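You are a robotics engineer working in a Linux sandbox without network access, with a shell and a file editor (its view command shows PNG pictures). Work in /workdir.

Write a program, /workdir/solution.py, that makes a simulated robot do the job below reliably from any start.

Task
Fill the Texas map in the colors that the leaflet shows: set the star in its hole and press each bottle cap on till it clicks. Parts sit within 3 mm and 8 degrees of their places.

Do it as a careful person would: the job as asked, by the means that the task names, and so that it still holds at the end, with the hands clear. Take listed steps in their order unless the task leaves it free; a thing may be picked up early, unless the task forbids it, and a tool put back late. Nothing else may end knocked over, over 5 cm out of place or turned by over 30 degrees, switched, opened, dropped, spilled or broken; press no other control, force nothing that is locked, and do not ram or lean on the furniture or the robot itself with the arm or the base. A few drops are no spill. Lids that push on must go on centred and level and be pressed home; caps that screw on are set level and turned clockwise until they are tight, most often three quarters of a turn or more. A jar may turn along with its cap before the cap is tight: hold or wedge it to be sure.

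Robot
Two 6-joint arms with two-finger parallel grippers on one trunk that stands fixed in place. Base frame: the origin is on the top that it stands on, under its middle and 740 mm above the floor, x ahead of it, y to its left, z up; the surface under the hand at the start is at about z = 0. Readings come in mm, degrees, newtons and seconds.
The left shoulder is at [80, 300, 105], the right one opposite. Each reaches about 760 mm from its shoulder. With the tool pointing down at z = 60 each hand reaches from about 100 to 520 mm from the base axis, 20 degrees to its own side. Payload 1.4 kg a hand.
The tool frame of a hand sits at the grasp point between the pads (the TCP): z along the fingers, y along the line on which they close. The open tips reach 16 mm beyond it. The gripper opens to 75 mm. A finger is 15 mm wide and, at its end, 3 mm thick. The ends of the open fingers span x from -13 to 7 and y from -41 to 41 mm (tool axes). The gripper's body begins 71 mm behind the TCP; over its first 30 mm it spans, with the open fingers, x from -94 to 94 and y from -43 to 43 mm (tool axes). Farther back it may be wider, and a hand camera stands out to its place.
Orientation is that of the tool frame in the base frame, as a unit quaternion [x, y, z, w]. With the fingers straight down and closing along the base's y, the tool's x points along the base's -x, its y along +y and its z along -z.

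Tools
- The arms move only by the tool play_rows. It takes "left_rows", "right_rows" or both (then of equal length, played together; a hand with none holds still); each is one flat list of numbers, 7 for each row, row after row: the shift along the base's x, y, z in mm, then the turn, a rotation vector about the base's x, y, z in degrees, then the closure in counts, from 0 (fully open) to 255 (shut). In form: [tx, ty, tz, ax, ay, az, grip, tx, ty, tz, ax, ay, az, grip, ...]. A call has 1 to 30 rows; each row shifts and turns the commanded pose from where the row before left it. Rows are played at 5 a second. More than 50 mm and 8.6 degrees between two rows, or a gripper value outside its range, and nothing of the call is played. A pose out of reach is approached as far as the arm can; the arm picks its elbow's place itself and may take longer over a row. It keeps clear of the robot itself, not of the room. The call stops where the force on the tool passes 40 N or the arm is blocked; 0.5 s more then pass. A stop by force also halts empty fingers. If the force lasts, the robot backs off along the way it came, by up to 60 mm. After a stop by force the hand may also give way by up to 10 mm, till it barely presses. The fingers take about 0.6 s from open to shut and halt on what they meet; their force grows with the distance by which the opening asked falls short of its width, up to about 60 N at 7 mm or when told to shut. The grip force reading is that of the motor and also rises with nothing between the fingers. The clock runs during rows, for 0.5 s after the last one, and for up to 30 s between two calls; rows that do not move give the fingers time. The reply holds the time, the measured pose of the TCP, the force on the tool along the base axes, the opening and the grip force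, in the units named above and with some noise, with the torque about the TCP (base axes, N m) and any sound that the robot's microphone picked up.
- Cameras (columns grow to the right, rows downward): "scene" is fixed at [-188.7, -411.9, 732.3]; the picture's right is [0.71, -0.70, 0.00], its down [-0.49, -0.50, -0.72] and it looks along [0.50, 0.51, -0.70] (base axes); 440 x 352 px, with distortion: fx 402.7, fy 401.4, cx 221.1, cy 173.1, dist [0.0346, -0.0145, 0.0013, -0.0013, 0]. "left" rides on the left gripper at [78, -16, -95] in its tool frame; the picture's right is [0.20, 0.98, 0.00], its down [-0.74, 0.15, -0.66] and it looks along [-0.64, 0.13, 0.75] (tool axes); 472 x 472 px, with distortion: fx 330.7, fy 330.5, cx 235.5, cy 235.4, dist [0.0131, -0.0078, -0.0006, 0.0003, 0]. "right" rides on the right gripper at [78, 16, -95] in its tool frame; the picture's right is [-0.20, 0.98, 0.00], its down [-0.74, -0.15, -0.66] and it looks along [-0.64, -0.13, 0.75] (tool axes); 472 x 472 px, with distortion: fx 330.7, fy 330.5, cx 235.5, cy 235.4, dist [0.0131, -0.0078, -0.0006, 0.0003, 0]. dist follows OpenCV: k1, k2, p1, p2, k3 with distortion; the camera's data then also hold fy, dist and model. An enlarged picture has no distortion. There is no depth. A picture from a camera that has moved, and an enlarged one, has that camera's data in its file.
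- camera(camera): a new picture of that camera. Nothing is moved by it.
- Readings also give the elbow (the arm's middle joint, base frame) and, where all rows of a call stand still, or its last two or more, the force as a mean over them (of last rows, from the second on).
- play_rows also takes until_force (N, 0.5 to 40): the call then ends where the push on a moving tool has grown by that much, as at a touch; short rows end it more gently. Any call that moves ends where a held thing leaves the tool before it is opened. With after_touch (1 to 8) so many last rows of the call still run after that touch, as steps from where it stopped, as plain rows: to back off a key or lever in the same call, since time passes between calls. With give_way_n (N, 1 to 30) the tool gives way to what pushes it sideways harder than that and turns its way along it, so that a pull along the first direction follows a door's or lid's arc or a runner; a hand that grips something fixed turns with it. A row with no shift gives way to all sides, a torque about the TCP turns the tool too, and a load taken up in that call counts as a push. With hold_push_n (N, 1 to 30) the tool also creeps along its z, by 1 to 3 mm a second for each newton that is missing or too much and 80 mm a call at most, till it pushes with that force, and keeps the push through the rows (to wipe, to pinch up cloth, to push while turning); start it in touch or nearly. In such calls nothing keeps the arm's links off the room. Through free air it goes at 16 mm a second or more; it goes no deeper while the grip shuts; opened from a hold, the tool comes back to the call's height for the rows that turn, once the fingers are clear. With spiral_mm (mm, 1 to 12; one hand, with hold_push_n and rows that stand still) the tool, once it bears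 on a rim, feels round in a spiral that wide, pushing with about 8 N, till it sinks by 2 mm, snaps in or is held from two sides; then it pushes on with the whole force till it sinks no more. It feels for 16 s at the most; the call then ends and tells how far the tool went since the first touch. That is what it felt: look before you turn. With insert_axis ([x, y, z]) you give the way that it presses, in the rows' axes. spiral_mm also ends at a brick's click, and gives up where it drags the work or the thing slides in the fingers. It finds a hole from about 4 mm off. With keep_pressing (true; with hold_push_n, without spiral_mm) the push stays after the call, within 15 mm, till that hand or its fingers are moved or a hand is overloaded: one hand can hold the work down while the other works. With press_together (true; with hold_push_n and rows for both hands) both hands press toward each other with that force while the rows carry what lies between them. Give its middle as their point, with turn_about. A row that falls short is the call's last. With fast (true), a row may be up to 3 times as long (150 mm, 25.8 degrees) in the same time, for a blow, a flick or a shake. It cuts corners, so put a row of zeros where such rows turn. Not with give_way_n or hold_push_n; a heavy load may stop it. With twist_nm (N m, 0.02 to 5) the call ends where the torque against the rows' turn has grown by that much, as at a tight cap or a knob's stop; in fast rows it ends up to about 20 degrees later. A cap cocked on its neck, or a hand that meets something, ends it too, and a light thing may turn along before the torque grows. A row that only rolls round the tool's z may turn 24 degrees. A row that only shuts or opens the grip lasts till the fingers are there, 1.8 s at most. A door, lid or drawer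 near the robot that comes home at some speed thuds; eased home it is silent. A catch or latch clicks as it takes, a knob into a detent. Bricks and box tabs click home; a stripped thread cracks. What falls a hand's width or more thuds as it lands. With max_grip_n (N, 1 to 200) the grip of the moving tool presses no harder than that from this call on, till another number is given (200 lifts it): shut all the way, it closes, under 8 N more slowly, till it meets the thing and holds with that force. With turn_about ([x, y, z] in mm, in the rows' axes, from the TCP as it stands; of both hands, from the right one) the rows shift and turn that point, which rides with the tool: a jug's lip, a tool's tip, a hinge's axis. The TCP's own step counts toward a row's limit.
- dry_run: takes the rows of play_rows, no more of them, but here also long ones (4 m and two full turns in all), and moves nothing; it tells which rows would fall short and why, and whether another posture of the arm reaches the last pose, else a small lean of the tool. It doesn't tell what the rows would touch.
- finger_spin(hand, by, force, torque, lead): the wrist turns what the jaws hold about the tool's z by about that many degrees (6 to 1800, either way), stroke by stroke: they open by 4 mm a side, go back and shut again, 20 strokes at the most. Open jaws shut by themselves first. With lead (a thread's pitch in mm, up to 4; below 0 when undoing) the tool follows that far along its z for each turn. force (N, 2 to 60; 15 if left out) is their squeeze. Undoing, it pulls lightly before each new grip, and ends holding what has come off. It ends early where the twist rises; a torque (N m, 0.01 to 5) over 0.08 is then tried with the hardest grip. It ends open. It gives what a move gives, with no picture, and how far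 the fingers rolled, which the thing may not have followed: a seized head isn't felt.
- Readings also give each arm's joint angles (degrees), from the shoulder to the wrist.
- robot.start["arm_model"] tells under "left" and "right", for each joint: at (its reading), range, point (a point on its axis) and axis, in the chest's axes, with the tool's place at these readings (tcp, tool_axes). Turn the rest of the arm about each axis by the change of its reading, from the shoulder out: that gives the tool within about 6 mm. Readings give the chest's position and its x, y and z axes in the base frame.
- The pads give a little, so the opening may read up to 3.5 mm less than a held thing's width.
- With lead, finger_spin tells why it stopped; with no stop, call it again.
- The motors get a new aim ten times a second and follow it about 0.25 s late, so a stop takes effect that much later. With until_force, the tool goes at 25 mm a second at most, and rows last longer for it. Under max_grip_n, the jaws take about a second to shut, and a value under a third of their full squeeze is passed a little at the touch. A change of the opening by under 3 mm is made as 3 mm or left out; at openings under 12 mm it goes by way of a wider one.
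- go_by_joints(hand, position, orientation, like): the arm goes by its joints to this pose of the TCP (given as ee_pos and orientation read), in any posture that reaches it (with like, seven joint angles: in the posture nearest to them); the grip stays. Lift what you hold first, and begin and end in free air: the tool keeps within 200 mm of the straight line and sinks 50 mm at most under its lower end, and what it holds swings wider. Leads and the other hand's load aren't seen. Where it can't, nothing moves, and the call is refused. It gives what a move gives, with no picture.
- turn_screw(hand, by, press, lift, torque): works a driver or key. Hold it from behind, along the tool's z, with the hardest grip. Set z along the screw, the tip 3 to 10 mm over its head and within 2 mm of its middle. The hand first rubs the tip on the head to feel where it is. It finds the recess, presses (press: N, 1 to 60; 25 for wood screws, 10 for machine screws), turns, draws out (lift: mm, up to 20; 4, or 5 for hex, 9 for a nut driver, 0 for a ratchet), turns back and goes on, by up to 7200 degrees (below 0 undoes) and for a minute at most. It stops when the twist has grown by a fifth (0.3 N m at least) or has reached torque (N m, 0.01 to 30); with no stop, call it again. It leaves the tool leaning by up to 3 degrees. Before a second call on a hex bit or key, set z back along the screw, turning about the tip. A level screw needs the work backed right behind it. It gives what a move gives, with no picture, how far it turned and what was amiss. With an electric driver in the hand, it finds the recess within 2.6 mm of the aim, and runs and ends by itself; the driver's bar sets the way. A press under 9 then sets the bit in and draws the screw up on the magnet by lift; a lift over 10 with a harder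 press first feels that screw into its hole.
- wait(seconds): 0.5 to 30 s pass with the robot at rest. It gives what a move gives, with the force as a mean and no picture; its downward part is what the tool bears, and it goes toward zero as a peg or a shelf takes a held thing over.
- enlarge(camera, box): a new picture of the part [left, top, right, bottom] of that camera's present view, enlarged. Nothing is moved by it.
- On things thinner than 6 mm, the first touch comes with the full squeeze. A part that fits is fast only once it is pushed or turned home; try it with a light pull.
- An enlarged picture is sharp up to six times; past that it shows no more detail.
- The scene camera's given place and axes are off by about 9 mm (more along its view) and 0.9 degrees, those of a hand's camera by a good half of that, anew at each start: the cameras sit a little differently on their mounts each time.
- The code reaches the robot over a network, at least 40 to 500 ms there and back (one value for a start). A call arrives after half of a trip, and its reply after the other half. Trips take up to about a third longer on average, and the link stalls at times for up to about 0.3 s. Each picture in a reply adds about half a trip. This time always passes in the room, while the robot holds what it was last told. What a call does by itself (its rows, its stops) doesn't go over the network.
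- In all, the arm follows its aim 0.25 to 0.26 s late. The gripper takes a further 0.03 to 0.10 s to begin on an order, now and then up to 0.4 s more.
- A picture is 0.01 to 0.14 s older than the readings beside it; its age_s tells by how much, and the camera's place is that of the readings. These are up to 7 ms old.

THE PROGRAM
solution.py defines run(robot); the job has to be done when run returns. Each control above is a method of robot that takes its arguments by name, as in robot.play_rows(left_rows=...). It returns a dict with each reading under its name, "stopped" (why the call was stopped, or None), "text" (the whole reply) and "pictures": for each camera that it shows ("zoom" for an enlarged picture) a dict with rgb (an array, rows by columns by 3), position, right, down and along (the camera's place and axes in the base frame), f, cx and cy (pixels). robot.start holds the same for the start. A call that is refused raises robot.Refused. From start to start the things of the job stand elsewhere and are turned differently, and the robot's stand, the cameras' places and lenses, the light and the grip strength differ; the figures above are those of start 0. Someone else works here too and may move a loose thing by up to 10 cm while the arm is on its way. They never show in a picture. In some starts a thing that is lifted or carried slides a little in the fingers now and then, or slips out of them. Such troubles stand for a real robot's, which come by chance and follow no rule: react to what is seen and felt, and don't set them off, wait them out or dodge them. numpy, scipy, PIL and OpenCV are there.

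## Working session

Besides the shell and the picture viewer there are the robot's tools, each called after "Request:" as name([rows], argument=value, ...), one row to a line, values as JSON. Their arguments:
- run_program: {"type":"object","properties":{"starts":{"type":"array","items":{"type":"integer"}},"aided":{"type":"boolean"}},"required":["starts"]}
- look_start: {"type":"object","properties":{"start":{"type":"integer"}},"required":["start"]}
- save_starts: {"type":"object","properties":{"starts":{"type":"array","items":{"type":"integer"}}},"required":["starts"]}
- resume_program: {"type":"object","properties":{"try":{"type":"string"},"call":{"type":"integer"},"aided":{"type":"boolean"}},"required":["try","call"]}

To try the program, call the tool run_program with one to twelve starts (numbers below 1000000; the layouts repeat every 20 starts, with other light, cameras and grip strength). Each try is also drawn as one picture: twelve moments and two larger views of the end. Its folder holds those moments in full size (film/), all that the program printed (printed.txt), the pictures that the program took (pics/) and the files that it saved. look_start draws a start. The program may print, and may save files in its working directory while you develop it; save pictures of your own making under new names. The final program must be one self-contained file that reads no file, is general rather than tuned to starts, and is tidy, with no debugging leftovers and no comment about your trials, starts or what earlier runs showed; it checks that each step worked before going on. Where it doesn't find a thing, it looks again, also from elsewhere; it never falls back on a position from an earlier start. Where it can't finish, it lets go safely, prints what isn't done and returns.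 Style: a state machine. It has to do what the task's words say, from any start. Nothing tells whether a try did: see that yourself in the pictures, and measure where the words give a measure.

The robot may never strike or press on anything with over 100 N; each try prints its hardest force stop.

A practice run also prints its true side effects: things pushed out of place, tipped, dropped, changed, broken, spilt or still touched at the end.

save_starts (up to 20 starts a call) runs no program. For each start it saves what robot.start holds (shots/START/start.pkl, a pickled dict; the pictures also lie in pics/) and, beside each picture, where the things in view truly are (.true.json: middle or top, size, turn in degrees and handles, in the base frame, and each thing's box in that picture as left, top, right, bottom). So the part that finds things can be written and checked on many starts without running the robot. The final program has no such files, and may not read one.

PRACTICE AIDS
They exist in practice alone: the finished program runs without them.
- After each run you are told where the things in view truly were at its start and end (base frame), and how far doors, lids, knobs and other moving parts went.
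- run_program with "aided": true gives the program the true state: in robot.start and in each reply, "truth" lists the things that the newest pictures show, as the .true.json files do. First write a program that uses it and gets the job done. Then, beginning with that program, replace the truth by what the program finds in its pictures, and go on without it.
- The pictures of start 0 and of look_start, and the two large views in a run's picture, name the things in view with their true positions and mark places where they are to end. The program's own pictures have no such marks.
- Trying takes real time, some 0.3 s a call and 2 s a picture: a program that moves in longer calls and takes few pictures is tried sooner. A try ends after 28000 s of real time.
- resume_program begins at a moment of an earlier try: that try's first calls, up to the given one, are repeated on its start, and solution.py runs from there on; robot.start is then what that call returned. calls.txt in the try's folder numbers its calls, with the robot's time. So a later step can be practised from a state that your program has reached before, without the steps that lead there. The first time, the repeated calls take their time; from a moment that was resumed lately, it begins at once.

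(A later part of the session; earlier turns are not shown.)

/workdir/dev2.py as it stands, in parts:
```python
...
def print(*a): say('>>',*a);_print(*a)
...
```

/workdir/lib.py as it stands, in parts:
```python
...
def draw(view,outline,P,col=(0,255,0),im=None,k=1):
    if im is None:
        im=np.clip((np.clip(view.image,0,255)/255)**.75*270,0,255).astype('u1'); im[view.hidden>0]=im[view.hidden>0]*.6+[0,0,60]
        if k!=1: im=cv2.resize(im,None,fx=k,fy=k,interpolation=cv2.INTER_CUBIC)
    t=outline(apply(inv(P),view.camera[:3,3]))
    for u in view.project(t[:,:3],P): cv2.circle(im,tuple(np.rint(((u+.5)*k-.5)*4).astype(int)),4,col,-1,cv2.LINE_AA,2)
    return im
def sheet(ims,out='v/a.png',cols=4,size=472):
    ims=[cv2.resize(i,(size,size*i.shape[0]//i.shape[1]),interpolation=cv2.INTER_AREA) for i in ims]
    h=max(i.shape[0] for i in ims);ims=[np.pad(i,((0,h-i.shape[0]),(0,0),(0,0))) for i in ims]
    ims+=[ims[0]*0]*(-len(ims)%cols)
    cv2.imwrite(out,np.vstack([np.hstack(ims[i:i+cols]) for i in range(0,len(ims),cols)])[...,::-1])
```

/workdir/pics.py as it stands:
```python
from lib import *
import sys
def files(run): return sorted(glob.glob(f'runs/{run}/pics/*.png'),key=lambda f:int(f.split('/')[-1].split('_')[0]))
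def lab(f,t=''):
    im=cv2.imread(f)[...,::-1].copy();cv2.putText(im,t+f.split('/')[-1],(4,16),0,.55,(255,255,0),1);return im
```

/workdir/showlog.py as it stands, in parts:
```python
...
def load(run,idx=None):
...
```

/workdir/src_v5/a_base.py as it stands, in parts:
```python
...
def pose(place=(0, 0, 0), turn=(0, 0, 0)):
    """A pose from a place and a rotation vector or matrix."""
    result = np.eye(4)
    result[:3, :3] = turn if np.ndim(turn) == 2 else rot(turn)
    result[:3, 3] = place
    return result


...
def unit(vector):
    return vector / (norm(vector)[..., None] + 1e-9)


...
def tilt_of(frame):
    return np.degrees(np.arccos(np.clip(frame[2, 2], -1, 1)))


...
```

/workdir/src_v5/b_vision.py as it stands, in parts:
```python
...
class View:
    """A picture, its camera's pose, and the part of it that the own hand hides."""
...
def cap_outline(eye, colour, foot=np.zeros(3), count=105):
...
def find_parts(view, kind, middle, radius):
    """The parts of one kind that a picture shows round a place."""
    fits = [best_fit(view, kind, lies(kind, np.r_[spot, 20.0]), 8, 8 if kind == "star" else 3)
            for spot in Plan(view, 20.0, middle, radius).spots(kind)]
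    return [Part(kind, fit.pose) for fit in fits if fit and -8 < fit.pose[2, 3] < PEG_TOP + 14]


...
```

View /workdir/v/a.png

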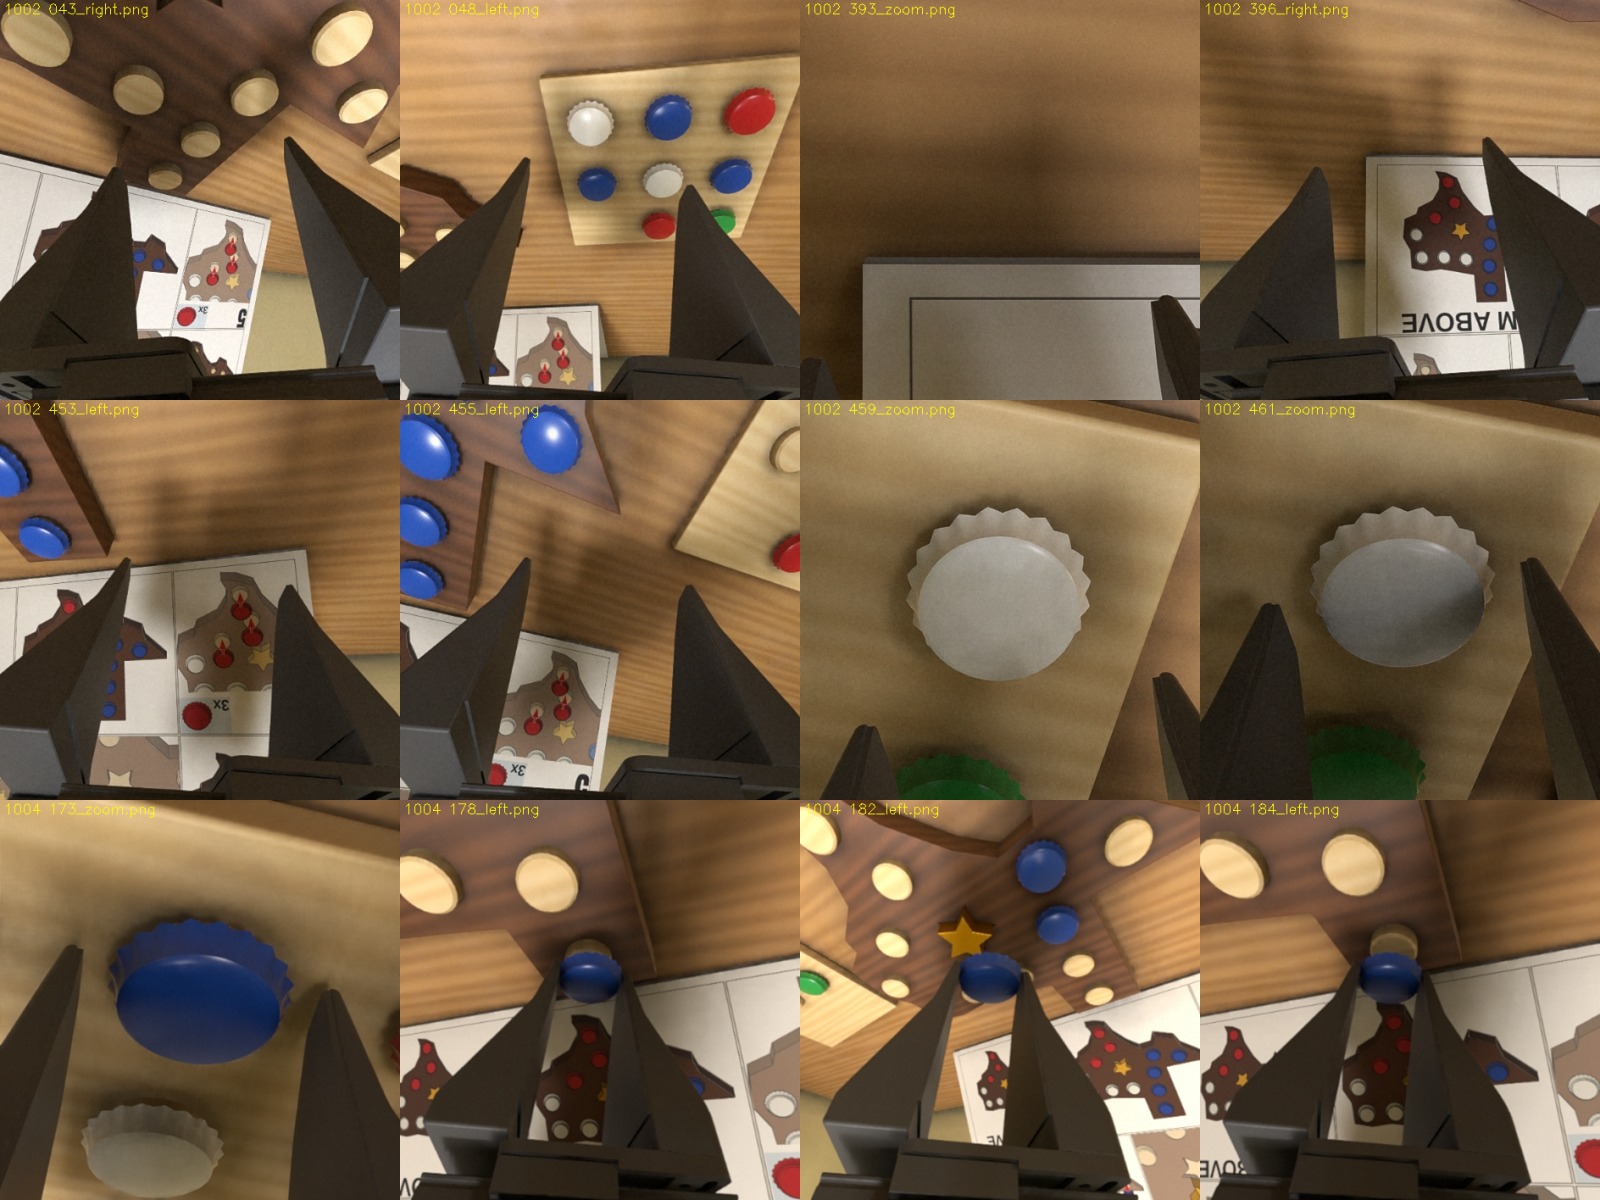

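```bash
cd /workdir && python3 - <<'E'
from pics import *
def pic(f):
    j=json.load(open(f[:-4]+'.json'));j['rgb']=cv2.imread(f)[...,::-1];return j
F=files('029_start1002');ims=[]
j=pic([f for f in F if '/393_' in f][0]);print({k:v for k,v in j.items() if k!='rgb'})
for f in F:
    n=int(f.split('/')[-1][:3])
    if 19<=n<=48:
        j=pic(f)
        if 'f' not in j: print(j.keys())
        v=View(j);c=v.camera[:3,3]+v.camera[:3,2]*0
        ray=v.camera[:3,:3]@unit(np.array([0,-.28,1]));place=c+ray*(20-c[2])/ray[2]
        P=find_parts(v,'white',place,150)
        print(n,place,[(p.pose[:3,3],round(tilt_of(p.pose))) for p in P])
        im=None
        for p in P: im=draw(v,lambda e:cap_outline(e,'white',count=30),p.pose,im=im)
        ims.append(im if im is not None else lab(f))
sheet(ims,cols=4,size=400)
E
```

```text
{'position': [413.1, -192.7, 159.1], 'right': [-0.0117, 0.9968, 0.0784], 'down': [0.6157, -0.0546, 0.7861], 'along': [0.7878, 0.0575, -0.6132], 'f': 1177.9, 'cx': 223.4, 'cy': 583.7, 'age_s': 0.034}
19 [ 304.15 -277.22   20.  ] [(array([ 273.05, -184.82,    3.49]), 7), (array([ 314.45, -299.51,   18.18]), 3)]
22 [ 253.06 -275.97   20.  ] [(array([ 265.68, -195.44,   21.88]), 2), (array([ 314.06, -300.75,   18.65]), 2)]
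24 [ 356.52 -233.29   20.  ] [(array([ 311.94, -296.71,   16.45]), 3)]
27 [ 251.89 -225.74   20.  ] [(array([ 261.29, -195.12,   20.39]), 2)]
29 [ 341.64 -106.04   20.  ] []
31 [ 393.04 -105.82   20.  ] []
34 [309.58 -64.44  20.  ] [(array([413.97,  80.2 ,  -2.18]), 7)]
36 [395.54 -57.11  20.  ] [(array([401.42,  83.91,   3.54]), 6)]
38 [340.09  -3.7   20.  ] []
41 [474.86  37.2   20.  ] []
43 [417.74  37.71  20.  ] [(array([338.98,  84.1 ,   9.14]), 6), (array([363.02, 144.47,   9.44]), 6)]
48 [276.59 233.78  20.  ] [(array([276.85, 227.36,  21.78]), 2), (array([329.97, 277.75,  23.06]), 3)]
```

View /workdir/v/a.png

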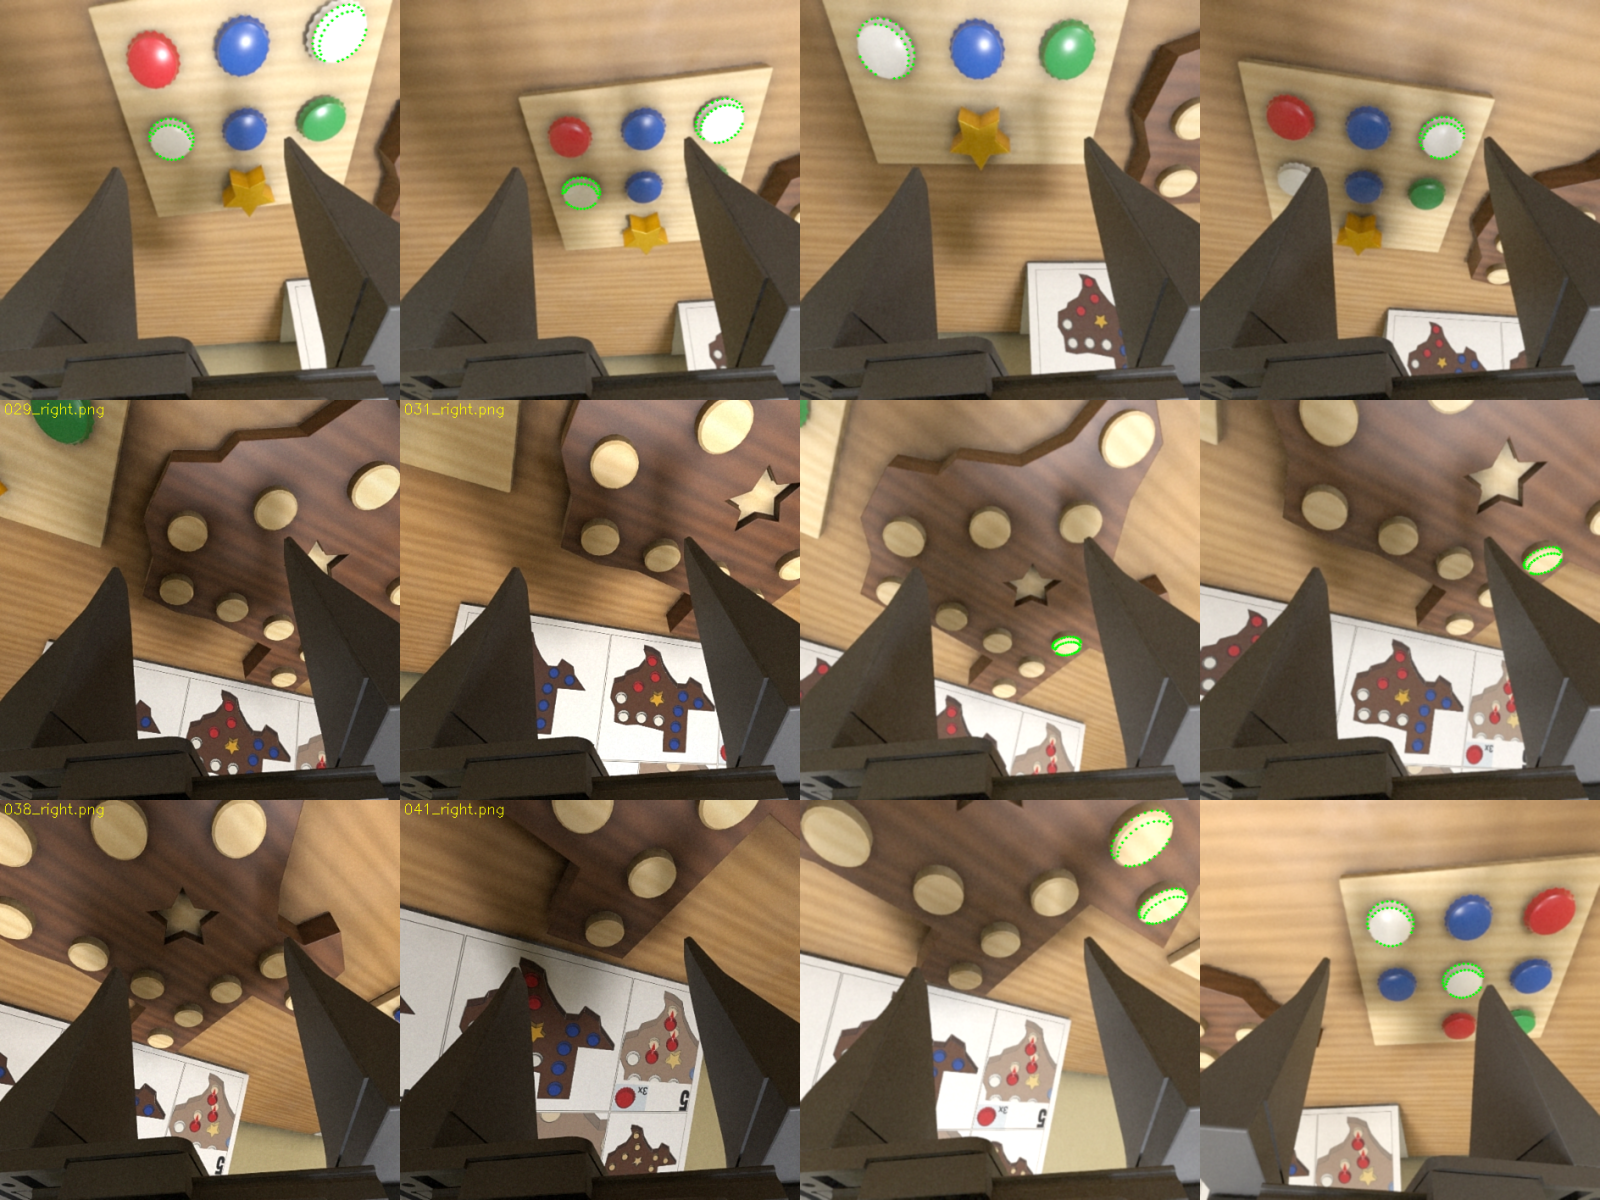

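Request:
run_program(starts=[1010,1011,1012,1013,1014,1015,1016,1017,1018,1019])

```text
start 1010: the program ran to its end; ended at 733 s after 532 calls; force stops 0; side effects: none; picture: runs/030_start1010/film.png
truly, at the start (base frame, mm): texas map board middle [371.0, 18.0, 17.0], turned -91.0 degrees; lone star middle [392.0, -183.0, 22.0], turned -34.0 degrees; red crown cap middle [275.0, 335.0, 20.0], turned -95.0 degrees; blue crown cap middle [271.0, 284.0, 20.0], turned -95.0 degrees; blue crown cap middle [327.0, 331.0, 20.0], turned -95.0 degrees; white crown cap middle [323.0, 279.0, 20.0], turned -95.0 degrees; blue crown cap middle [318.0, 227.0, 20.0], turned -95.0 degrees; red crown cap middle [374.0, 275.0, 20.0], turned -95.0 degrees; white crown cap middle [270.0, -201.0, 20.0], turned -90.0 degrees; blue crown cap middle [270.0, -253.0, 20.0], turned -90.0 degrees; red crown cap middle [270.0, -305.0, 20.0], turned -90.0 degrees; blue crown cap middle [322.0, -253.0, 20.0], turned -90.0 degrees; white crown cap middle [322.0, -305.0, 20.0], turned -90.0 degrees; green crown cap middle [379.0, 326.0, 20.0], turned -95.0 degrees; left peg board middle [323.0, 279.0, 10.0], turned -95.0 degrees; right peg board middle [322.0, -253.0, 10.0], turned -90.0 degrees
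truly, at the end (base frame, mm): texas map board middle [371.0, 18.0, 17.0], turned -91.0 degrees; lone star middle [363.0, -3.0, 29.0], turned -19.0 degrees; red crown cap middle [301.0, -15.0, 34.0], turned -161.0 degrees; blue crown cap middle [487.0, 52.0, 34.0], turned -122.0 degrees; white crown cap middle [419.0, -44.0, 34.0], turned -125.0 degrees; blue crown cap middle [366.0, 116.0, 34.0], turned -136.0 degrees; white crown cap middle [424.0, 3.0, 34.0], turned -134.0 degrees; blue crown cap middle [440.0, 53.0, 34.0], turned -113.0 degrees; red crown cap middle [254.0, -27.0, 34.0], turned -147.0 degrees; white crown cap middle [418.0, -92.0, 34.0], turned -83.0 degrees; blue crown cap middle [394.0, 57.0, 34.0], turned -58.0 degrees; red crown cap middle [334.0, -60.0, 34.0], turned -47.0 degrees; blue crown cap middle [350.0, 69.0, 34.0], turned -46.0 degrees; white crown cap middle [369.0, -103.0, 34.0], turned -60.0 degrees; right peg board middle [322.0, -253.0, 10.0], turned -90.0 degrees; left peg board middle [323.0, 279.0, 10.0], turned -95.0 degrees
setback in approach: the star is not where it was
set: star 1 of 13
set: blue 2 of 13
set: blue 3 of 13
set: blue 4 of 13
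set: blue 5 of 13
set: blue 6 of 13
set: white 7 of 13
set: white 8 of 13
set: white 9 of 13
set: white 10 of 13
set: red 11 of 13
set: red 12 of 13
set: red 13 of 13
done: the star and all caps are set

start 1011: the program ran to its end; ended at 412 s after 411 calls; force stops 0; side effects: none; picture: runs/030_start1011/film.png
truly, at the start (base frame, mm): texas map board middle [300.0, -19.0, 17.0], turned -92.0 degrees; lone star middle [343.0, -320.0, 22.0], turned 78.0 degrees; red crown cap middle [220.0, 285.0, 20.0], turned -90.0 degrees; blue crown cap middle [220.0, 233.0, 20.0], turned -90.0 degrees; white crown cap middle [220.0, 181.0, 20.0], turned -90.0 degrees; blue crown cap middle [272.0, 285.0, 20.0], turned -90.0 degrees; white crown cap middle [272.0, 233.0, 20.0], turned -90.0 degrees; blue crown cap middle [272.0, 181.0, 20.0], turned -90.0 degrees; red crown cap middle [324.0, 233.0, 20.0], turned -90.0 degrees; blue crown cap middle [220.0, -303.0, 20.0], turned -90.0 degrees; red crown cap middle [220.0, -355.0, 20.0], turned -90.0 degrees; blue crown cap middle [272.0, -303.0, 20.0], turned -90.0 degrees; white crown cap middle [272.0, -355.0, 20.0], turned -90.0 degrees; green crown cap middle [324.0, 285.0, 20.0], turned -90.0 degrees; right peg board middle [272.0, -303.0, 10.0], turned -90.0 degrees; left peg board middle [272.0, 233.0, 10.0], turned -90.0 degrees
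truly, at the end (base frame, mm): texas map board middle [300.0, -19.0, 17.0], turned -92.0 degrees; lone star middle [289.0, -43.0, 29.0], turned 124.0 degrees; red crown cap middle [229.0, -51.0, 34.0], turned -171.0 degrees; blue crown cap middle [323.0, 19.0, 34.0], turned -107.0 degrees; white crown cap middle [346.0, -83.0, 34.0], turned -120.0 degrees; blue crown cap middle [280.0, 32.0, 34.0], turned -135.0 degrees; white crown cap middle [353.0, -35.0, 34.0], turned -112.0 degrees; blue crown cap middle [297.0, 79.0, 34.0], turned -111.0 degrees; red crown cap middle [182.0, -62.0, 34.0], turned -148.0 degrees; white crown cap middle [344.0, -131.0, 34.0], turned -63.0 degrees; blue crown cap middle [369.0, 14.0, 34.0], turned -26.0 degrees; red crown cap middle [261.0, -96.0, 34.0], turned -4.0 degrees; blue crown cap middle [417.0, 12.0, 34.0], turned -51.0 degrees; white crown cap middle [295.0, -140.0, 34.0], turned -40.0 degrees; green crown cap middle [324.0, 285.0, 20.0], turned -90.0 degrees; right peg board middle [272.0, -303.0, 10.0], turned -90.0 degrees
set: star 1 of 13
set: blue 2 of 13
set: blue 3 of 13
set: blue 4 of 13
set: blue 5 of 13
set: blue 6 of 13
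set: white 7 of 13
set: white 8 of 13
set: white 9 of 13
set: white 10 of 13
set: red 11 of 13
set: red 12 of 13
set: red 13 of 13
done: the star and all caps are set

start 1012: the program ran to its end; ended at 448 s after 412 calls; force stops 0; side effects: none; picture: runs/030_start1012/film.png
truly, at the start (base frame, mm): texas map board middle [362.0, 23.0, 17.0], turned -92.0 degrees; lone star middle [388.0, -288.0, 22.0], turned 123.0 degrees; red crown cap middle [270.0, 335.0, 20.0], turned -90.0 degrees; blue crown cap middle [270.0, 283.0, 20.0], turned -90.0 degrees; white crown cap middle [270.0, 231.0, 20.0], turned -90.0 degrees; blue crown cap middle [322.0, 335.0, 20.0], turned -90.0 degrees; white crown cap middle [322.0, 283.0, 20.0], turned -90.0 degrees; blue crown cap middle [322.0, 231.0, 20.0], turned -90.0 degrees; red crown cap middle [374.0, 283.0, 20.0], turned -90.0 degrees; white crown cap middle [270.0, -201.0, 20.0], turned -90.0 degrees; blue crown cap middle [270.0, -253.0, 20.0], turned -90.0 degrees; red crown cap middle [270.0, -305.0, 20.0], turned -90.0 degrees; blue crown cap middle [322.0, -253.0, 20.0], turned -90.0 degrees; white crown cap middle [322.0, -305.0, 20.0], turned -90.0 degrees; green crown cap middle [374.0, 335.0, 20.0], turned -90.0 degrees; left peg board middle [322.0, 283.0, 10.0], turned -90.0 degrees
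truly, at the end (base frame, mm): texas map board middle [362.0, 24.0, 17.0], turned -92.0 degrees; lone star middle [353.0, -2.0, 29.0], turned -165.0 degrees; red crown cap middle [244.0, -19.0, 34.0], turned -159.0 degrees; blue crown cap middle [359.0, 122.0, 34.0], turned -122.0 degrees; white crown cap middle [408.0, -40.0, 34.0], turned -110.0 degrees; blue crown cap middle [431.0, 56.0, 34.0], turned -38.0 degrees; white crown cap middle [414.0, 7.0, 34.0], turned -135.0 degrees; blue crown cap middle [479.0, 54.0, 34.0], turned -110.0 degrees; red crown cap middle [290.0, -8.0, 34.0], turned -147.0 degrees; white crown cap middle [406.0, -88.0, 34.0], turned -87.0 degrees; blue crown cap middle [385.0, 62.0, 34.0], turned -48.0 degrees; red crown cap middle [322.0, -54.0, 34.0], turned -50.0 degrees; blue crown cap middle [342.0, 75.0, 34.0], turned -49.0 degrees; white crown cap middle [357.0, -97.0, 34.0], turned -50.0 degrees; right peg board middle [322.0, -253.0, 10.0], turned -90.0 degrees; green crown cap middle [374.0, 335.0, 20.0], turned -90.0 degrees
set: star 1 of 13
set: blue 2 of 13
set: blue 3 of 13
set: blue 4 of 13
set: blue 5 of 13
set: blue 6 of 13
set: white 7 of 13
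set: white 8 of 13
set: white 9 of 13
set: white 10 of 13
set: red 11 of 13
set: red 12 of 13
set: red 13 of 13
done: the star and all caps are set

start 1013: the program ran to its end; ended at 449 s after 464 calls; force stops 0; side effects: none; picture: runs/030_start1013/film.png
truly, at the start (base frame, mm): texas map board middle [287.0, 17.0, 17.0], turned -169.0 degrees; lone star middle [417.0, -299.0, 17.0], turned -26.0 degrees; red crown cap middle [270.0, 335.0, 20.0], turned -90.0 degrees; blue crown cap middle [270.0, 283.0, 20.0], turned -90.0 degrees; white crown cap middle [270.0, 231.0, 20.0], turned -90.0 degrees; blue crown cap middle [322.0, 335.0, 20.0], turned -90.0 degrees; white crown cap middle [322.0, 283.0, 20.0], turned -90.0 degrees; blue crown cap middle [322.0, 231.0, 20.0], turned -90.0 degrees; red crown cap middle [374.0, 283.0, 20.0], turned -90.0 degrees; white crown cap middle [270.0, -201.0, 20.0], turned -90.0 degrees; blue crown cap middle [270.0, -253.0, 20.0], turned -90.0 degrees; red crown cap middle [270.0, -305.0, 20.0], turned -90.0 degrees; blue crown cap middle [322.0, -253.0, 20.0], turned -90.0 degrees; white crown cap middle [322.0, -305.0, 20.0], turned -90.0 degrees; green crown cap middle [374.0, 335.0, 20.0], turned -90.0 degrees; left peg board middle [322.0, 283.0, 10.0], turned -90.0 degrees
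truly, at the end (base frame, mm): texas map board middle [288.0, 18.0, 17.0], turned -170.0 degrees; lone star middle [261.0, 22.0, 29.0], turned 47.0 degrees; red crown cap middle [220.0, 123.0, 34.0], turned -152.0 degrees; blue crown cap middle [330.0, 3.0, 34.0], turned -140.0 degrees; white crown cap middle [188.0, -50.0, 34.0], turned -140.0 degrees; blue crown cap middle [383.0, 42.0, 34.0], turned -140.0 degrees; white crown cap middle [169.0, -4.0, 34.0], turned -164.0 degrees; blue crown cap middle [333.0, 48.0, 34.0], turned -116.0 degrees; red crown cap middle [241.0, 80.0, 34.0], turned -140.0 degrees; white crown cap middle [283.0, -38.0, 34.0], turned -70.0 degrees; blue crown cap middle [343.0, -90.0, 34.0], turned -66.0 degrees; red crown cap middle [204.0, 38.0, 34.0], turned -20.0 degrees; blue crown cap middle [335.0, -43.0, 34.0], turned -55.0 degrees; white crown cap middle [235.0, -42.0, 34.0], turned -32.0 degrees; green crown cap middle [374.0, 335.0, 20.0], turned -90.0 degrees; right peg board middle [322.0, -253.0, 10.0], turned -90.0 degrees
set: star 1 of 13
set: blue 2 of 13
set: blue 3 of 13
set: blue 4 of 13
set: blue 5 of 13
set: blue 6 of 13
set: white 7 of 13
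set: white 8 of 13
set: white 9 of 13
set: white 10 of 13
set: red 11 of 13
set: red 12 of 13
set: red 13 of 13
done: the star and all caps are set

start 1014: the program ran to its end; ended at 709 s after 509 calls; force stops 0; side effects: none; picture: runs/030_start1014/film.png
truly, at the start (base frame, mm): texas map board middle [346.0, -18.0, 17.0], turned -91.0 degrees; lone star middle [399.0, -286.0, 22.0], turned -73.0 degrees; red crown cap middle [261.0, 291.0, 20.0], turned -89.0 degrees; blue crown cap middle [261.0, 239.0, 20.0], turned -89.0 degrees; blue crown cap middle [313.0, 292.0, 20.0], turned -89.0 degrees; white crown cap middle [313.0, 240.0, 20.0], turned -89.0 degrees; blue crown cap middle [314.0, 188.0, 20.0], turned -89.0 degrees; red crown cap middle [365.0, 240.0, 20.0], turned -89.0 degrees; white crown cap middle [270.0, -251.0, 20.0], turned -90.0 degrees; blue crown cap middle [270.0, -303.0, 20.0], turned -90.0 degrees; red crown cap middle [270.0, -355.0, 20.0], turned -90.0 degrees; blue crown cap middle [322.0, -303.0, 20.0], turned -90.0 degrees; white crown cap middle [322.0, -355.0, 20.0], turned -90.0 degrees; green crown cap middle [365.0, 292.0, 20.0], turned -89.0 degrees; green crown cap middle [322.0, -251.0, 20.0], turned -90.0 degrees; right peg board middle [322.0, -303.0, 10.0], turned -90.0 degrees
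truly, at the end (base frame, mm): texas map board middle [346.0, -18.0, 17.0], turned -91.0 degrees; lone star middle [338.0, -40.0, 29.0], turned -19.0 degrees; red crown cap middle [229.0, -63.0, 34.0], turned -157.0 degrees; white crown cap middle [393.0, -81.0, 34.0], turned -105.0 degrees; blue crown cap middle [462.0, 15.0, 34.0], turned -120.0 degrees; white crown cap middle [399.0, -34.0, 34.0], turned -121.0 degrees; blue crown cap middle [415.0, 16.0, 34.0], turned -106.0 degrees; red crown cap middle [275.0, -51.0, 34.0], turned -144.0 degrees; white crown cap middle [392.0, -129.0, 34.0], turned -72.0 degrees; blue crown cap middle [369.0, 20.0, 34.0], turned -48.0 degrees; red crown cap middle [308.0, -96.0, 34.0], turned -36.0 degrees; white crown cap middle [343.0, -139.0, 34.0], turned -48.0 degrees; green crown cap middle [365.0, 292.0, 20.0], turned -89.0 degrees; left peg board middle [313.0, 240.0, 10.0], turned -89.0 degrees; right peg board middle [322.0, -303.0, 10.0], turned -90.0 degrees; green crown cap middle [322.0, -251.0, 20.0], turned -90.0 degrees
set: star 1 of 13
set: blue 2 of 13
set: blue 3 of 13
set: blue 4 of 13
set: blue 5 of 13
set: blue 6 of 13
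set: white 7 of 13
set: white 8 of 13
set: white 9 of 13
set: white 10 of 13
set: red 11 of 13
set: red 12 of 13
set: red 13 of 13
done: the star and all caps are set

start 1015: the program ran to its end; ended at 416 s after 436 calls; force stops 0; side effects: none; picture: runs/030_start1015/film.png
truly, at the start (base frame, mm): texas map board middle [359.0, 22.0, 17.0], turned -95.0 degrees; lone star middle [387.0, -303.0, 22.0], turned -177.0 degrees; red crown cap middle [266.0, 341.0, 20.0], turned -89.0 degrees; blue crown cap middle [267.0, 289.0, 20.0], turned -89.0 degrees; white crown cap middle [269.0, 237.0, 20.0], turned -89.0 degrees; blue crown cap middle [318.0, 342.0, 20.0], turned -89.0 degrees; white crown cap middle [319.0, 290.0, 20.0], turned -89.0 degrees; blue crown cap middle [321.0, 238.0, 20.0], turned -89.0 degrees; red crown cap middle [371.0, 292.0, 20.0], turned -89.0 degrees; white crown cap middle [270.0, -201.0, 20.0], turned -90.0 degrees; blue crown cap middle [270.0, -253.0, 20.0], turned -90.0 degrees; red crown cap middle [270.0, -305.0, 20.0], turned -90.0 degrees; blue crown cap middle [322.0, -253.0, 20.0], turned -90.0 degrees; white crown cap middle [322.0, -305.0, 20.0], turned -90.0 degrees; green crown cap middle [370.0, 344.0, 20.0], turned -89.0 degrees; left peg board middle [319.0, 290.0, 10.0], turned -89.0 degrees
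truly, at the end (base frame, mm): texas map board middle [359.0, 22.0, 17.0], turned -95.0 degrees; lone star middle [350.0, -1.0, 29.0], turned -95.0 degrees; red crown cap middle [286.0, -6.0, 34.0], turned -158.0 degrees; blue crown cap middle [477.0, 48.0, 34.0], turned -134.0 degrees; white crown cap middle [411.0, 3.0, 34.0], turned -111.0 degrees; blue crown cap middle [430.0, 52.0, 34.0], turned -134.0 degrees; white crown cap middle [402.0, -44.0, 34.0], turned -135.0 degrees; blue crown cap middle [361.0, 120.0, 34.0], turned -110.0 degrees; red crown cap middle [239.0, -15.0, 34.0], turned -147.0 degrees; white crown cap middle [398.0, -92.0, 34.0], turned -77.0 degrees; blue crown cap middle [384.0, 59.0, 34.0], turned -51.0 degrees; red crown cap middle [316.0, -53.0, 34.0], turned -51.0 degrees; blue crown cap middle [341.0, 74.0, 34.0], turned -52.0 degrees; white crown cap middle [348.0, -98.0, 34.0], turned -52.0 degrees; green crown cap middle [370.0, 344.0, 20.0], turned -89.0 degrees; right peg board middle [322.0, -253.0, 10.0], turned -90.0 degrees
set: star 1 of 13
set: blue 2 of 13
set: blue 3 of 13
set: blue 4 of 13
set: blue 5 of 13
set: blue 6 of 13
set: white 7 of 13
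set: white 8 of 13
set: white 9 of 13
set: white 10 of 13
set: red 11 of 13
set: red 12 of 13
set: red 13 of 13
done: the star and all caps are set

start 1016: the program ran to its end; ended at 463 s after 472 calls; force stops 0; side effects: none; picture: runs/030_start1016/film.png
truly, at the start (base frame, mm): texas map board middle [372.0, -5.0, 17.0], turned -91.0 degrees; lone star middle [401.0, -259.0, 22.0], turned -29.0 degrees; red crown cap middle [264.0, 338.0, 20.0], turned -91.0 degrees; blue crown cap middle [263.0, 286.0, 20.0], turned -91.0 degrees; white crown cap middle [261.0, 234.0, 20.0], turned -91.0 degrees; blue crown cap middle [316.0, 337.0, 20.0], turned -91.0 degrees; white crown cap middle [315.0, 285.0, 20.0], turned -91.0 degrees; blue crown cap middle [313.0, 233.0, 20.0], turned -91.0 degrees; red crown cap middle [367.0, 283.0, 20.0], turned -91.0 degrees; white crown cap middle [270.0, -201.0, 20.0], turned -90.0 degrees; blue crown cap middle [270.0, -253.0, 20.0], turned -90.0 degrees; red crown cap middle [270.0, -305.0, 20.0], turned -90.0 degrees; blue crown cap middle [322.0, -253.0, 20.0], turned -90.0 degrees; white crown cap middle [322.0, -305.0, 20.0], turned -90.0 degrees; green crown cap middle [368.0, 335.0, 20.0], turned -91.0 degrees; left peg board middle [315.0, 285.0, 10.0], turned -91.0 degrees
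truly, at the end (base frame, mm): texas map board middle [372.0, -5.0, 17.0], turned -90.0 degrees; lone star middle [363.0, -28.0, 29.0], turned 53.0 degrees; red crown cap middle [302.0, -39.0, 34.0], turned -158.0 degrees; blue crown cap middle [488.0, 29.0, 34.0], turned -120.0 degrees; white crown cap middle [425.0, -20.0, 34.0], turned -122.0 degrees; white crown cap middle [421.0, -68.0, 34.0], turned -133.0 degrees; blue crown cap middle [441.0, 30.0, 34.0], turned -111.0 degrees; red crown cap middle [256.0, -52.0, 34.0], turned -157.0 degrees; white crown cap middle [420.0, -116.0, 34.0], turned -85.0 degrees; red crown cap middle [336.0, -84.0, 34.0], turned -49.0 degrees; blue crown cap middle [395.0, 34.0, 34.0], turned -60.0 degrees; white crown cap middle [371.0, -126.0, 34.0], turned -62.0 degrees; left peg board middle [315.0, 285.0, 10.0], turned -91.0 degrees; right peg board middle [322.0, -253.0, 10.0], turned -90.0 degrees; green crown cap middle [322.0, -201.0, 20.0], turned -90.0 degrees
set: star 1 of 13
set: blue 2 of 13
set: blue 3 of 13
set: blue 4 of 13
set: blue 5 of 13
set: blue 6 of 13
set: white 7 of 13
set: white 8 of 13
set: white 9 of 13
set: white 10 of 13
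set: red 11 of 13
set: red 12 of 13
set: red 13 of 13
done: the star and all caps are set

start 1017: the program ran to its end; ended at 494 s after 414 calls; force stops 0; side effects: none; picture: runs/030_start1017/film.png
truly, at the start (base frame, mm): texas map board middle [293.0, 114.0, 17.0], turned -84.0 degrees; lone star middle [363.0, -130.0, 18.0], turned -159.0 degrees; blue crown cap middle [219.0, 387.0, 20.0], turned -86.0 degrees; white crown cap middle [222.0, 335.0, 20.0], turned -86.0 degrees; blue crown cap middle [267.0, 443.0, 20.0], turned -86.0 degrees; white crown cap middle [270.0, 391.0, 20.0], turned -86.0 degrees; blue crown cap middle [274.0, 339.0, 20.0], turned -86.0 degrees; red crown cap middle [322.0, 394.0, 20.0], turned -86.0 degrees; white crown cap middle [220.0, -101.0, 20.0], turned -90.0 degrees; blue crown cap middle [220.0, -153.0, 20.0], turned -90.0 degrees; red crown cap middle [220.0, -205.0, 20.0], turned -90.0 degrees; blue crown cap middle [272.0, -153.0, 20.0], turned -90.0 degrees; white crown cap middle [272.0, -205.0, 20.0], turned -90.0 degrees; green crown cap middle [319.0, 446.0, 20.0], turned -86.0 degrees; left peg board middle [270.0, 391.0, 10.0], turned -86.0 degrees; right peg board middle [272.0, -153.0, 10.0], turned -90.0 degrees
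truly, at the end (base frame, mm): texas map board middle [293.0, 114.0, 17.0], turned -83.0 degrees; lone star middle [289.0, 87.0, 29.0], turned -155.0 degrees; red crown cap middle [267.0, 31.0, 34.0], turned 169.0 degrees; blue crown cap middle [265.0, 161.0, 34.0], turned -122.0 degrees; white crown cap middle [349.0, 58.0, 34.0], turned -155.0 degrees; blue crown cap middle [310.0, 155.0, 34.0], turned -155.0 degrees; white crown cap middle [348.0, 106.0, 34.0], turned -143.0 degrees; blue crown cap middle [275.0, 210.0, 34.0], turned -118.0 degrees; red crown cap middle [228.0, 71.0, 34.0], turned -167.0 degrees; white crown cap middle [354.0, 10.0, 34.0], turned -63.0 degrees; blue crown cap middle [404.0, 162.0, 34.0], turned -39.0 degrees; red crown cap middle [184.0, 53.0, 34.0], turned -40.0 degrees; blue crown cap middle [357.0, 157.0, 34.0], turned -52.0 degrees; white crown cap middle [307.0, -7.0, 34.0], turned -63.0 degrees; green crown cap middle [319.0, 446.0, 20.0], turned -86.0 degrees; left peg board middle [270.0, 391.0, 10.0], turned -86.0 degrees
set: star 1 of 13
set: blue 2 of 13
set: blue 3 of 13
set: blue 4 of 13
set: blue 5 of 13
set: blue 6 of 13
set: white 7 of 13
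set: white 8 of 13
set: white 9 of 13
set: white 10 of 13
set: red 11 of 13
set: red 12 of 13
set: red 13 of 13
done: the star and all caps are set

start 1018: the program ran to its end; ended at 452 s after 442 calls; force stops 0; side effects: none; picture: runs/030_start1018/film.png
truly, at the start (base frame, mm): texas map board middle [315.0, -23.0, 17.0], turned -93.0 degrees; lone star middle [365.0, -328.0, 18.0], turned 140.0 degrees; red crown cap middle [220.0, 285.0, 20.0], turned -90.0 degrees; blue crown cap middle [220.0, 233.0, 20.0], turned -90.0 degrees; white crown cap middle [220.0, 181.0, 20.0], turned -90.0 degrees; blue crown cap middle [272.0, 285.0, 20.0], turned -90.0 degrees; white crown cap middle [272.0, 233.0, 20.0], turned -90.0 degrees; blue crown cap middle [272.0, 181.0, 20.0], turned -90.0 degrees; red crown cap middle [324.0, 233.0, 20.0], turned -90.0 degrees; white crown cap middle [220.0, -251.0, 20.0], turned -90.0 degrees; blue crown cap middle [220.0, -303.0, 20.0], turned -90.0 degrees; red crown cap middle [220.0, -355.0, 20.0], turned -90.0 degrees; blue crown cap middle [272.0, -303.0, 20.0], turned -90.0 degrees; white crown cap middle [272.0, -355.0, 20.0], turned -90.0 degrees; green crown cap middle [324.0, 285.0, 20.0], turned -90.0 degrees; green crown cap middle [272.0, -251.0, 20.0], turned -90.0 degrees
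truly, at the end (base frame, mm): texas map board middle [315.0, -23.0, 17.0], turned -93.0 degrees; lone star middle [307.0, -48.0, 29.0], turned -165.0 degrees; red crown cap middle [244.0, -53.0, 34.0], turned -171.0 degrees; blue crown cap middle [340.0, 15.0, 34.0], turned -124.0 degrees; white crown cap middle [368.0, -40.0, 34.0], turned -100.0 degrees; blue crown cap middle [314.0, 76.0, 34.0], turned -135.0 degrees; white crown cap middle [361.0, -87.0, 34.0], turned -123.0 degrees; blue crown cap middle [296.0, 29.0, 34.0], turned -100.0 degrees; red crown cap middle [197.0, -64.0, 34.0], turned -147.0 degrees; white crown cap middle [358.0, -135.0, 34.0], turned -63.0 degrees; blue crown cap middle [433.0, 7.0, 34.0], turned -25.0 degrees; red crown cap middle [275.0, -99.0, 34.0], turned -15.0 degrees; blue crown cap middle [385.0, 9.0, 34.0], turned -51.0 degrees; white crown cap middle [309.0, -143.0, 34.0], turned -51.0 degrees; green crown cap middle [324.0, 285.0, 20.0], turned -90.0 degrees; right peg board middle [272.0, -303.0, 10.0], turned -90.0 degrees
set: star 1 of 13
setback in enter: no cap is seen in the fingers
set: blue 2 of 13
set: blue 3 of 13
set: blue 4 of 13
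set: blue 5 of 13
set: blue 6 of 13
set: white 7 of 13
set: white 8 of 13
set: white 9 of 13
set: white 10 of 13
set: red 11 of 13
set: red 12 of 13
set: red 13 of 13
done: the star and all caps are set

start 1019: the program ran to its end; ended at 507 s after 408 calls; force stops 0; side effects: none; picture: runs/030_start1019/film.png
truly, at the start (base frame, mm): texas map board middle [263.0, -37.0, 17.0], turned 174.0 degrees; lone star middle [371.0, -340.0, 15.0], turned -40.0 degrees; red crown cap middle [228.0, 295.0, 20.0], turned -94.0 degrees; blue crown cap middle [224.0, 243.0, 20.0], turned -94.0 degrees; white crown cap middle [220.0, 192.0, 20.0], turned -94.0 degrees; blue crown cap middle [280.0, 291.0, 20.0], turned -94.0 degrees; white crown cap middle [276.0, 239.0, 20.0], turned -94.0 degrees; blue crown cap middle [272.0, 188.0, 20.0], turned -94.0 degrees; red crown cap middle [328.0, 235.0, 20.0], turned -94.0 degrees; white crown cap middle [220.0, -251.0, 20.0], turned -90.0 degrees; blue crown cap middle [220.0, -303.0, 20.0], turned -90.0 degrees; red crown cap middle [220.0, -355.0, 20.0], turned -90.0 degrees; blue crown cap middle [272.0, -303.0, 20.0], turned -90.0 degrees; white crown cap middle [272.0, -355.0, 20.0], turned -90.0 degrees; green crown cap middle [332.0, 287.0, 20.0], turned -94.0 degrees; green crown cap middle [272.0, -251.0, 20.0], turned -90.0 degrees
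truly, at the end (base frame, mm): texas map board middle [263.0, -36.0, 17.0], turned 174.0 degrees; lone star middle [240.0, -24.0, 29.0], turned 30.0 degrees; red crown cap middle [228.0, 84.0, 34.0], turned -160.0 degrees; blue crown cap middle [300.0, -62.0, 34.0], turned -138.0 degrees; white crown cap middle [143.0, -24.0, 34.0], turned -136.0 degrees; blue crown cap middle [362.0, -39.0, 34.0], turned -147.0 degrees; white crown cap middle [149.0, -74.0, 34.0], turned -161.0 degrees; blue crown cap middle [316.0, -19.0, 34.0], turned -124.0 degrees; red crown cap middle [236.0, 37.0, 34.0], turned -138.0 degrees; white crown cap middle [244.0, -88.0, 34.0], turned -36.0 degrees; blue crown cap middle [288.0, -155.0, 34.0], turned -34.0 degrees; red crown cap middle [189.0, 7.0, 34.0], turned 12.0 degrees; blue crown cap middle [292.0, -107.0, 34.0], turned -48.0 degrees; white crown cap middle [197.0, -79.0, 34.0], turned -23.0 degrees; green crown cap middle [332.0, 287.0, 20.0], turned -94.0 degrees; right peg board middle [272.0, -303.0, 10.0], turned -90.0 degrees
set: star 1 of 13
set: blue 2 of 13
set: blue 3 of 13
set: blue 4 of 13
set: blue 5 of 13
set: blue 6 of 13
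set: white 7 of 13
set: white 8 of 13
set: white 9 of 13
set: white 10 of 13
set: red 11 of 13
set: red 12 of 13
set: red 13 of 13
done: the star and all caps are set
```

```bash
cd /workdir; python3 - <<'E'
from pics import *
for s in (1010,1018,1014):
    print(s,' '.join(f.split('/')[-1][:-4].split('_')[0]+f.split('_')[-1][0] for f in files(f'030_start{s}')[:95]))
ims=[]
for s in (1014,1016):
    F=files(f'030_start{s}');k=max(i for i,f in enumerate(F) if 'scene' in f)
    G=[f for f in F[k:] if 'zoom' not in f];print(s,len(G))
    ims+=[lab(f,str(s)+' ') for f in (G+G)[:4]]
sheet(ims,cols=4,size=400)
E
```

```text
1010 000s 000l 000r 001s 005l 007l 011r 014r 016s 019r 022r 024r 027r 029r 031r 034r 036r 039r 041r 044r 046r 048r 051r 054r 057r 059r 061r 064r 066r 072l 074l 076l 079l 082l 084l 087l 089l 093z 096l 099s 101r 103r 106r 108r 110r 112r 115r 117r 119r 122r 124r 126r 129r 131r 133r 136r 138r 140r 142r 144r 148l 150l 152l 155l 157l 159l 162l 164l 168z 171z 173z 177r 178z 183r 184z 186r 187z 188r 189z 191r 192z 195r 196z 200z 202z 205z 209r 210z 215r 216z 218r 219z 225r 226z 230z
1018 000s 000l 000r 001s 005l 007l 011r 014r 016s 019r 022r 027l 032z 035z 039z 045r 046z 050r 051z 054r 055z 056r 057z 059r 060z 064r 065z 069z 071z 073z 079r 080z 084r 085z 090r 091z 093r 094z 099r 100z 105r 106z 108r 109z 114r 116r 117z 122r 123z 125r 126z 133r 134z 138z 140z 142z 147r 148z 152r 153z 155r 156z 162r 163z 168z 170z 172z 177l 178z 181l 182z 185l 186z 192l 193z 197z 199z 201z 205l 206z 211l 212z 214l 215z 220l 221z 225z 227z 229z 234l 235z 239l 240z 242l 243z
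1014 000s 000l 000r 001s 005l 007l 011r 014r 016s 019r 022r 024r 027r 029r 032r 037l 040l 045z 047z 052z 057z 059z 064r 065z 070r 071z 076r 077z 082r 083z 086r 087z 088r 089z 091r 092z 096r 097z 101z 103z 108z 113r 114z 116r 117z 119r 120z 127r 128z 131z 133z 135z 140r 141z 146r 147z 151r 152z 154r 155z 161r 162z 167z 169z 171z 175z 179l 180z 185l 186z 189l 190z 193l 194z 197l 198z 204l 205z 209z 211z 213z 217l 218z 223l 224z 228l 229z 231l 232z 234l 235z 242l 243z 246z 249z
1014 14
1016 14
```

View /workdir/v/a.png

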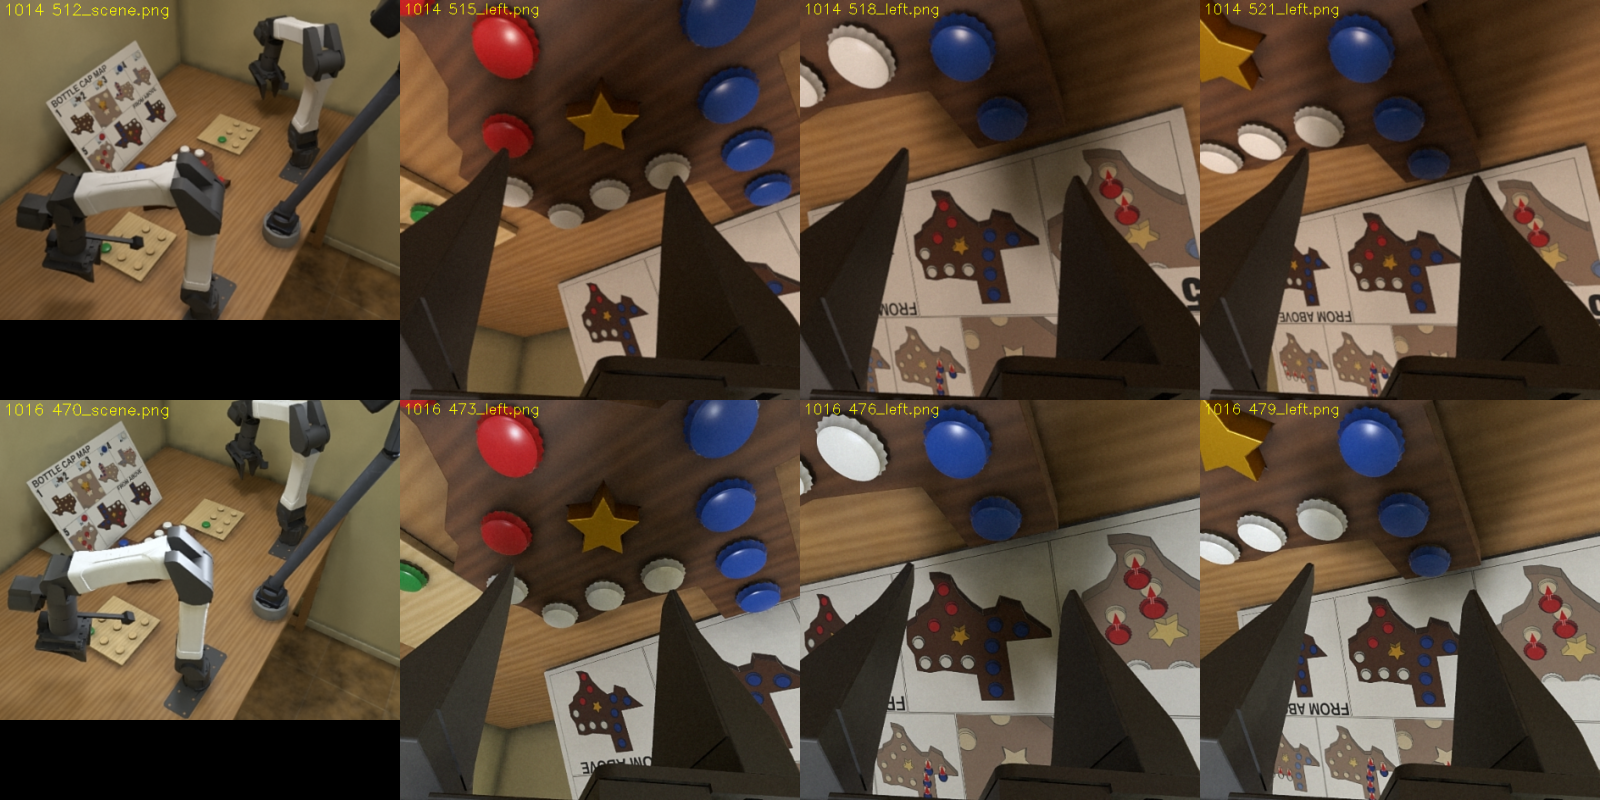

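```bash
cd /workdir && python3 - <<'E'
from pics import *
def g(s,n): return lab([f for f in files(f'030_start{s}') if f.split('/')[-1].startswith('%03d_'%n)][0],str(s)+' ')
sheet([g(1010,n) for n in (16,19,22,24,27,29,39,41,87,89,93,96,164,168,171)]+[g(1018,n) for n in (106,108,109,114,117)],cols=5,size=350)
E
```

```text
(no output)
```

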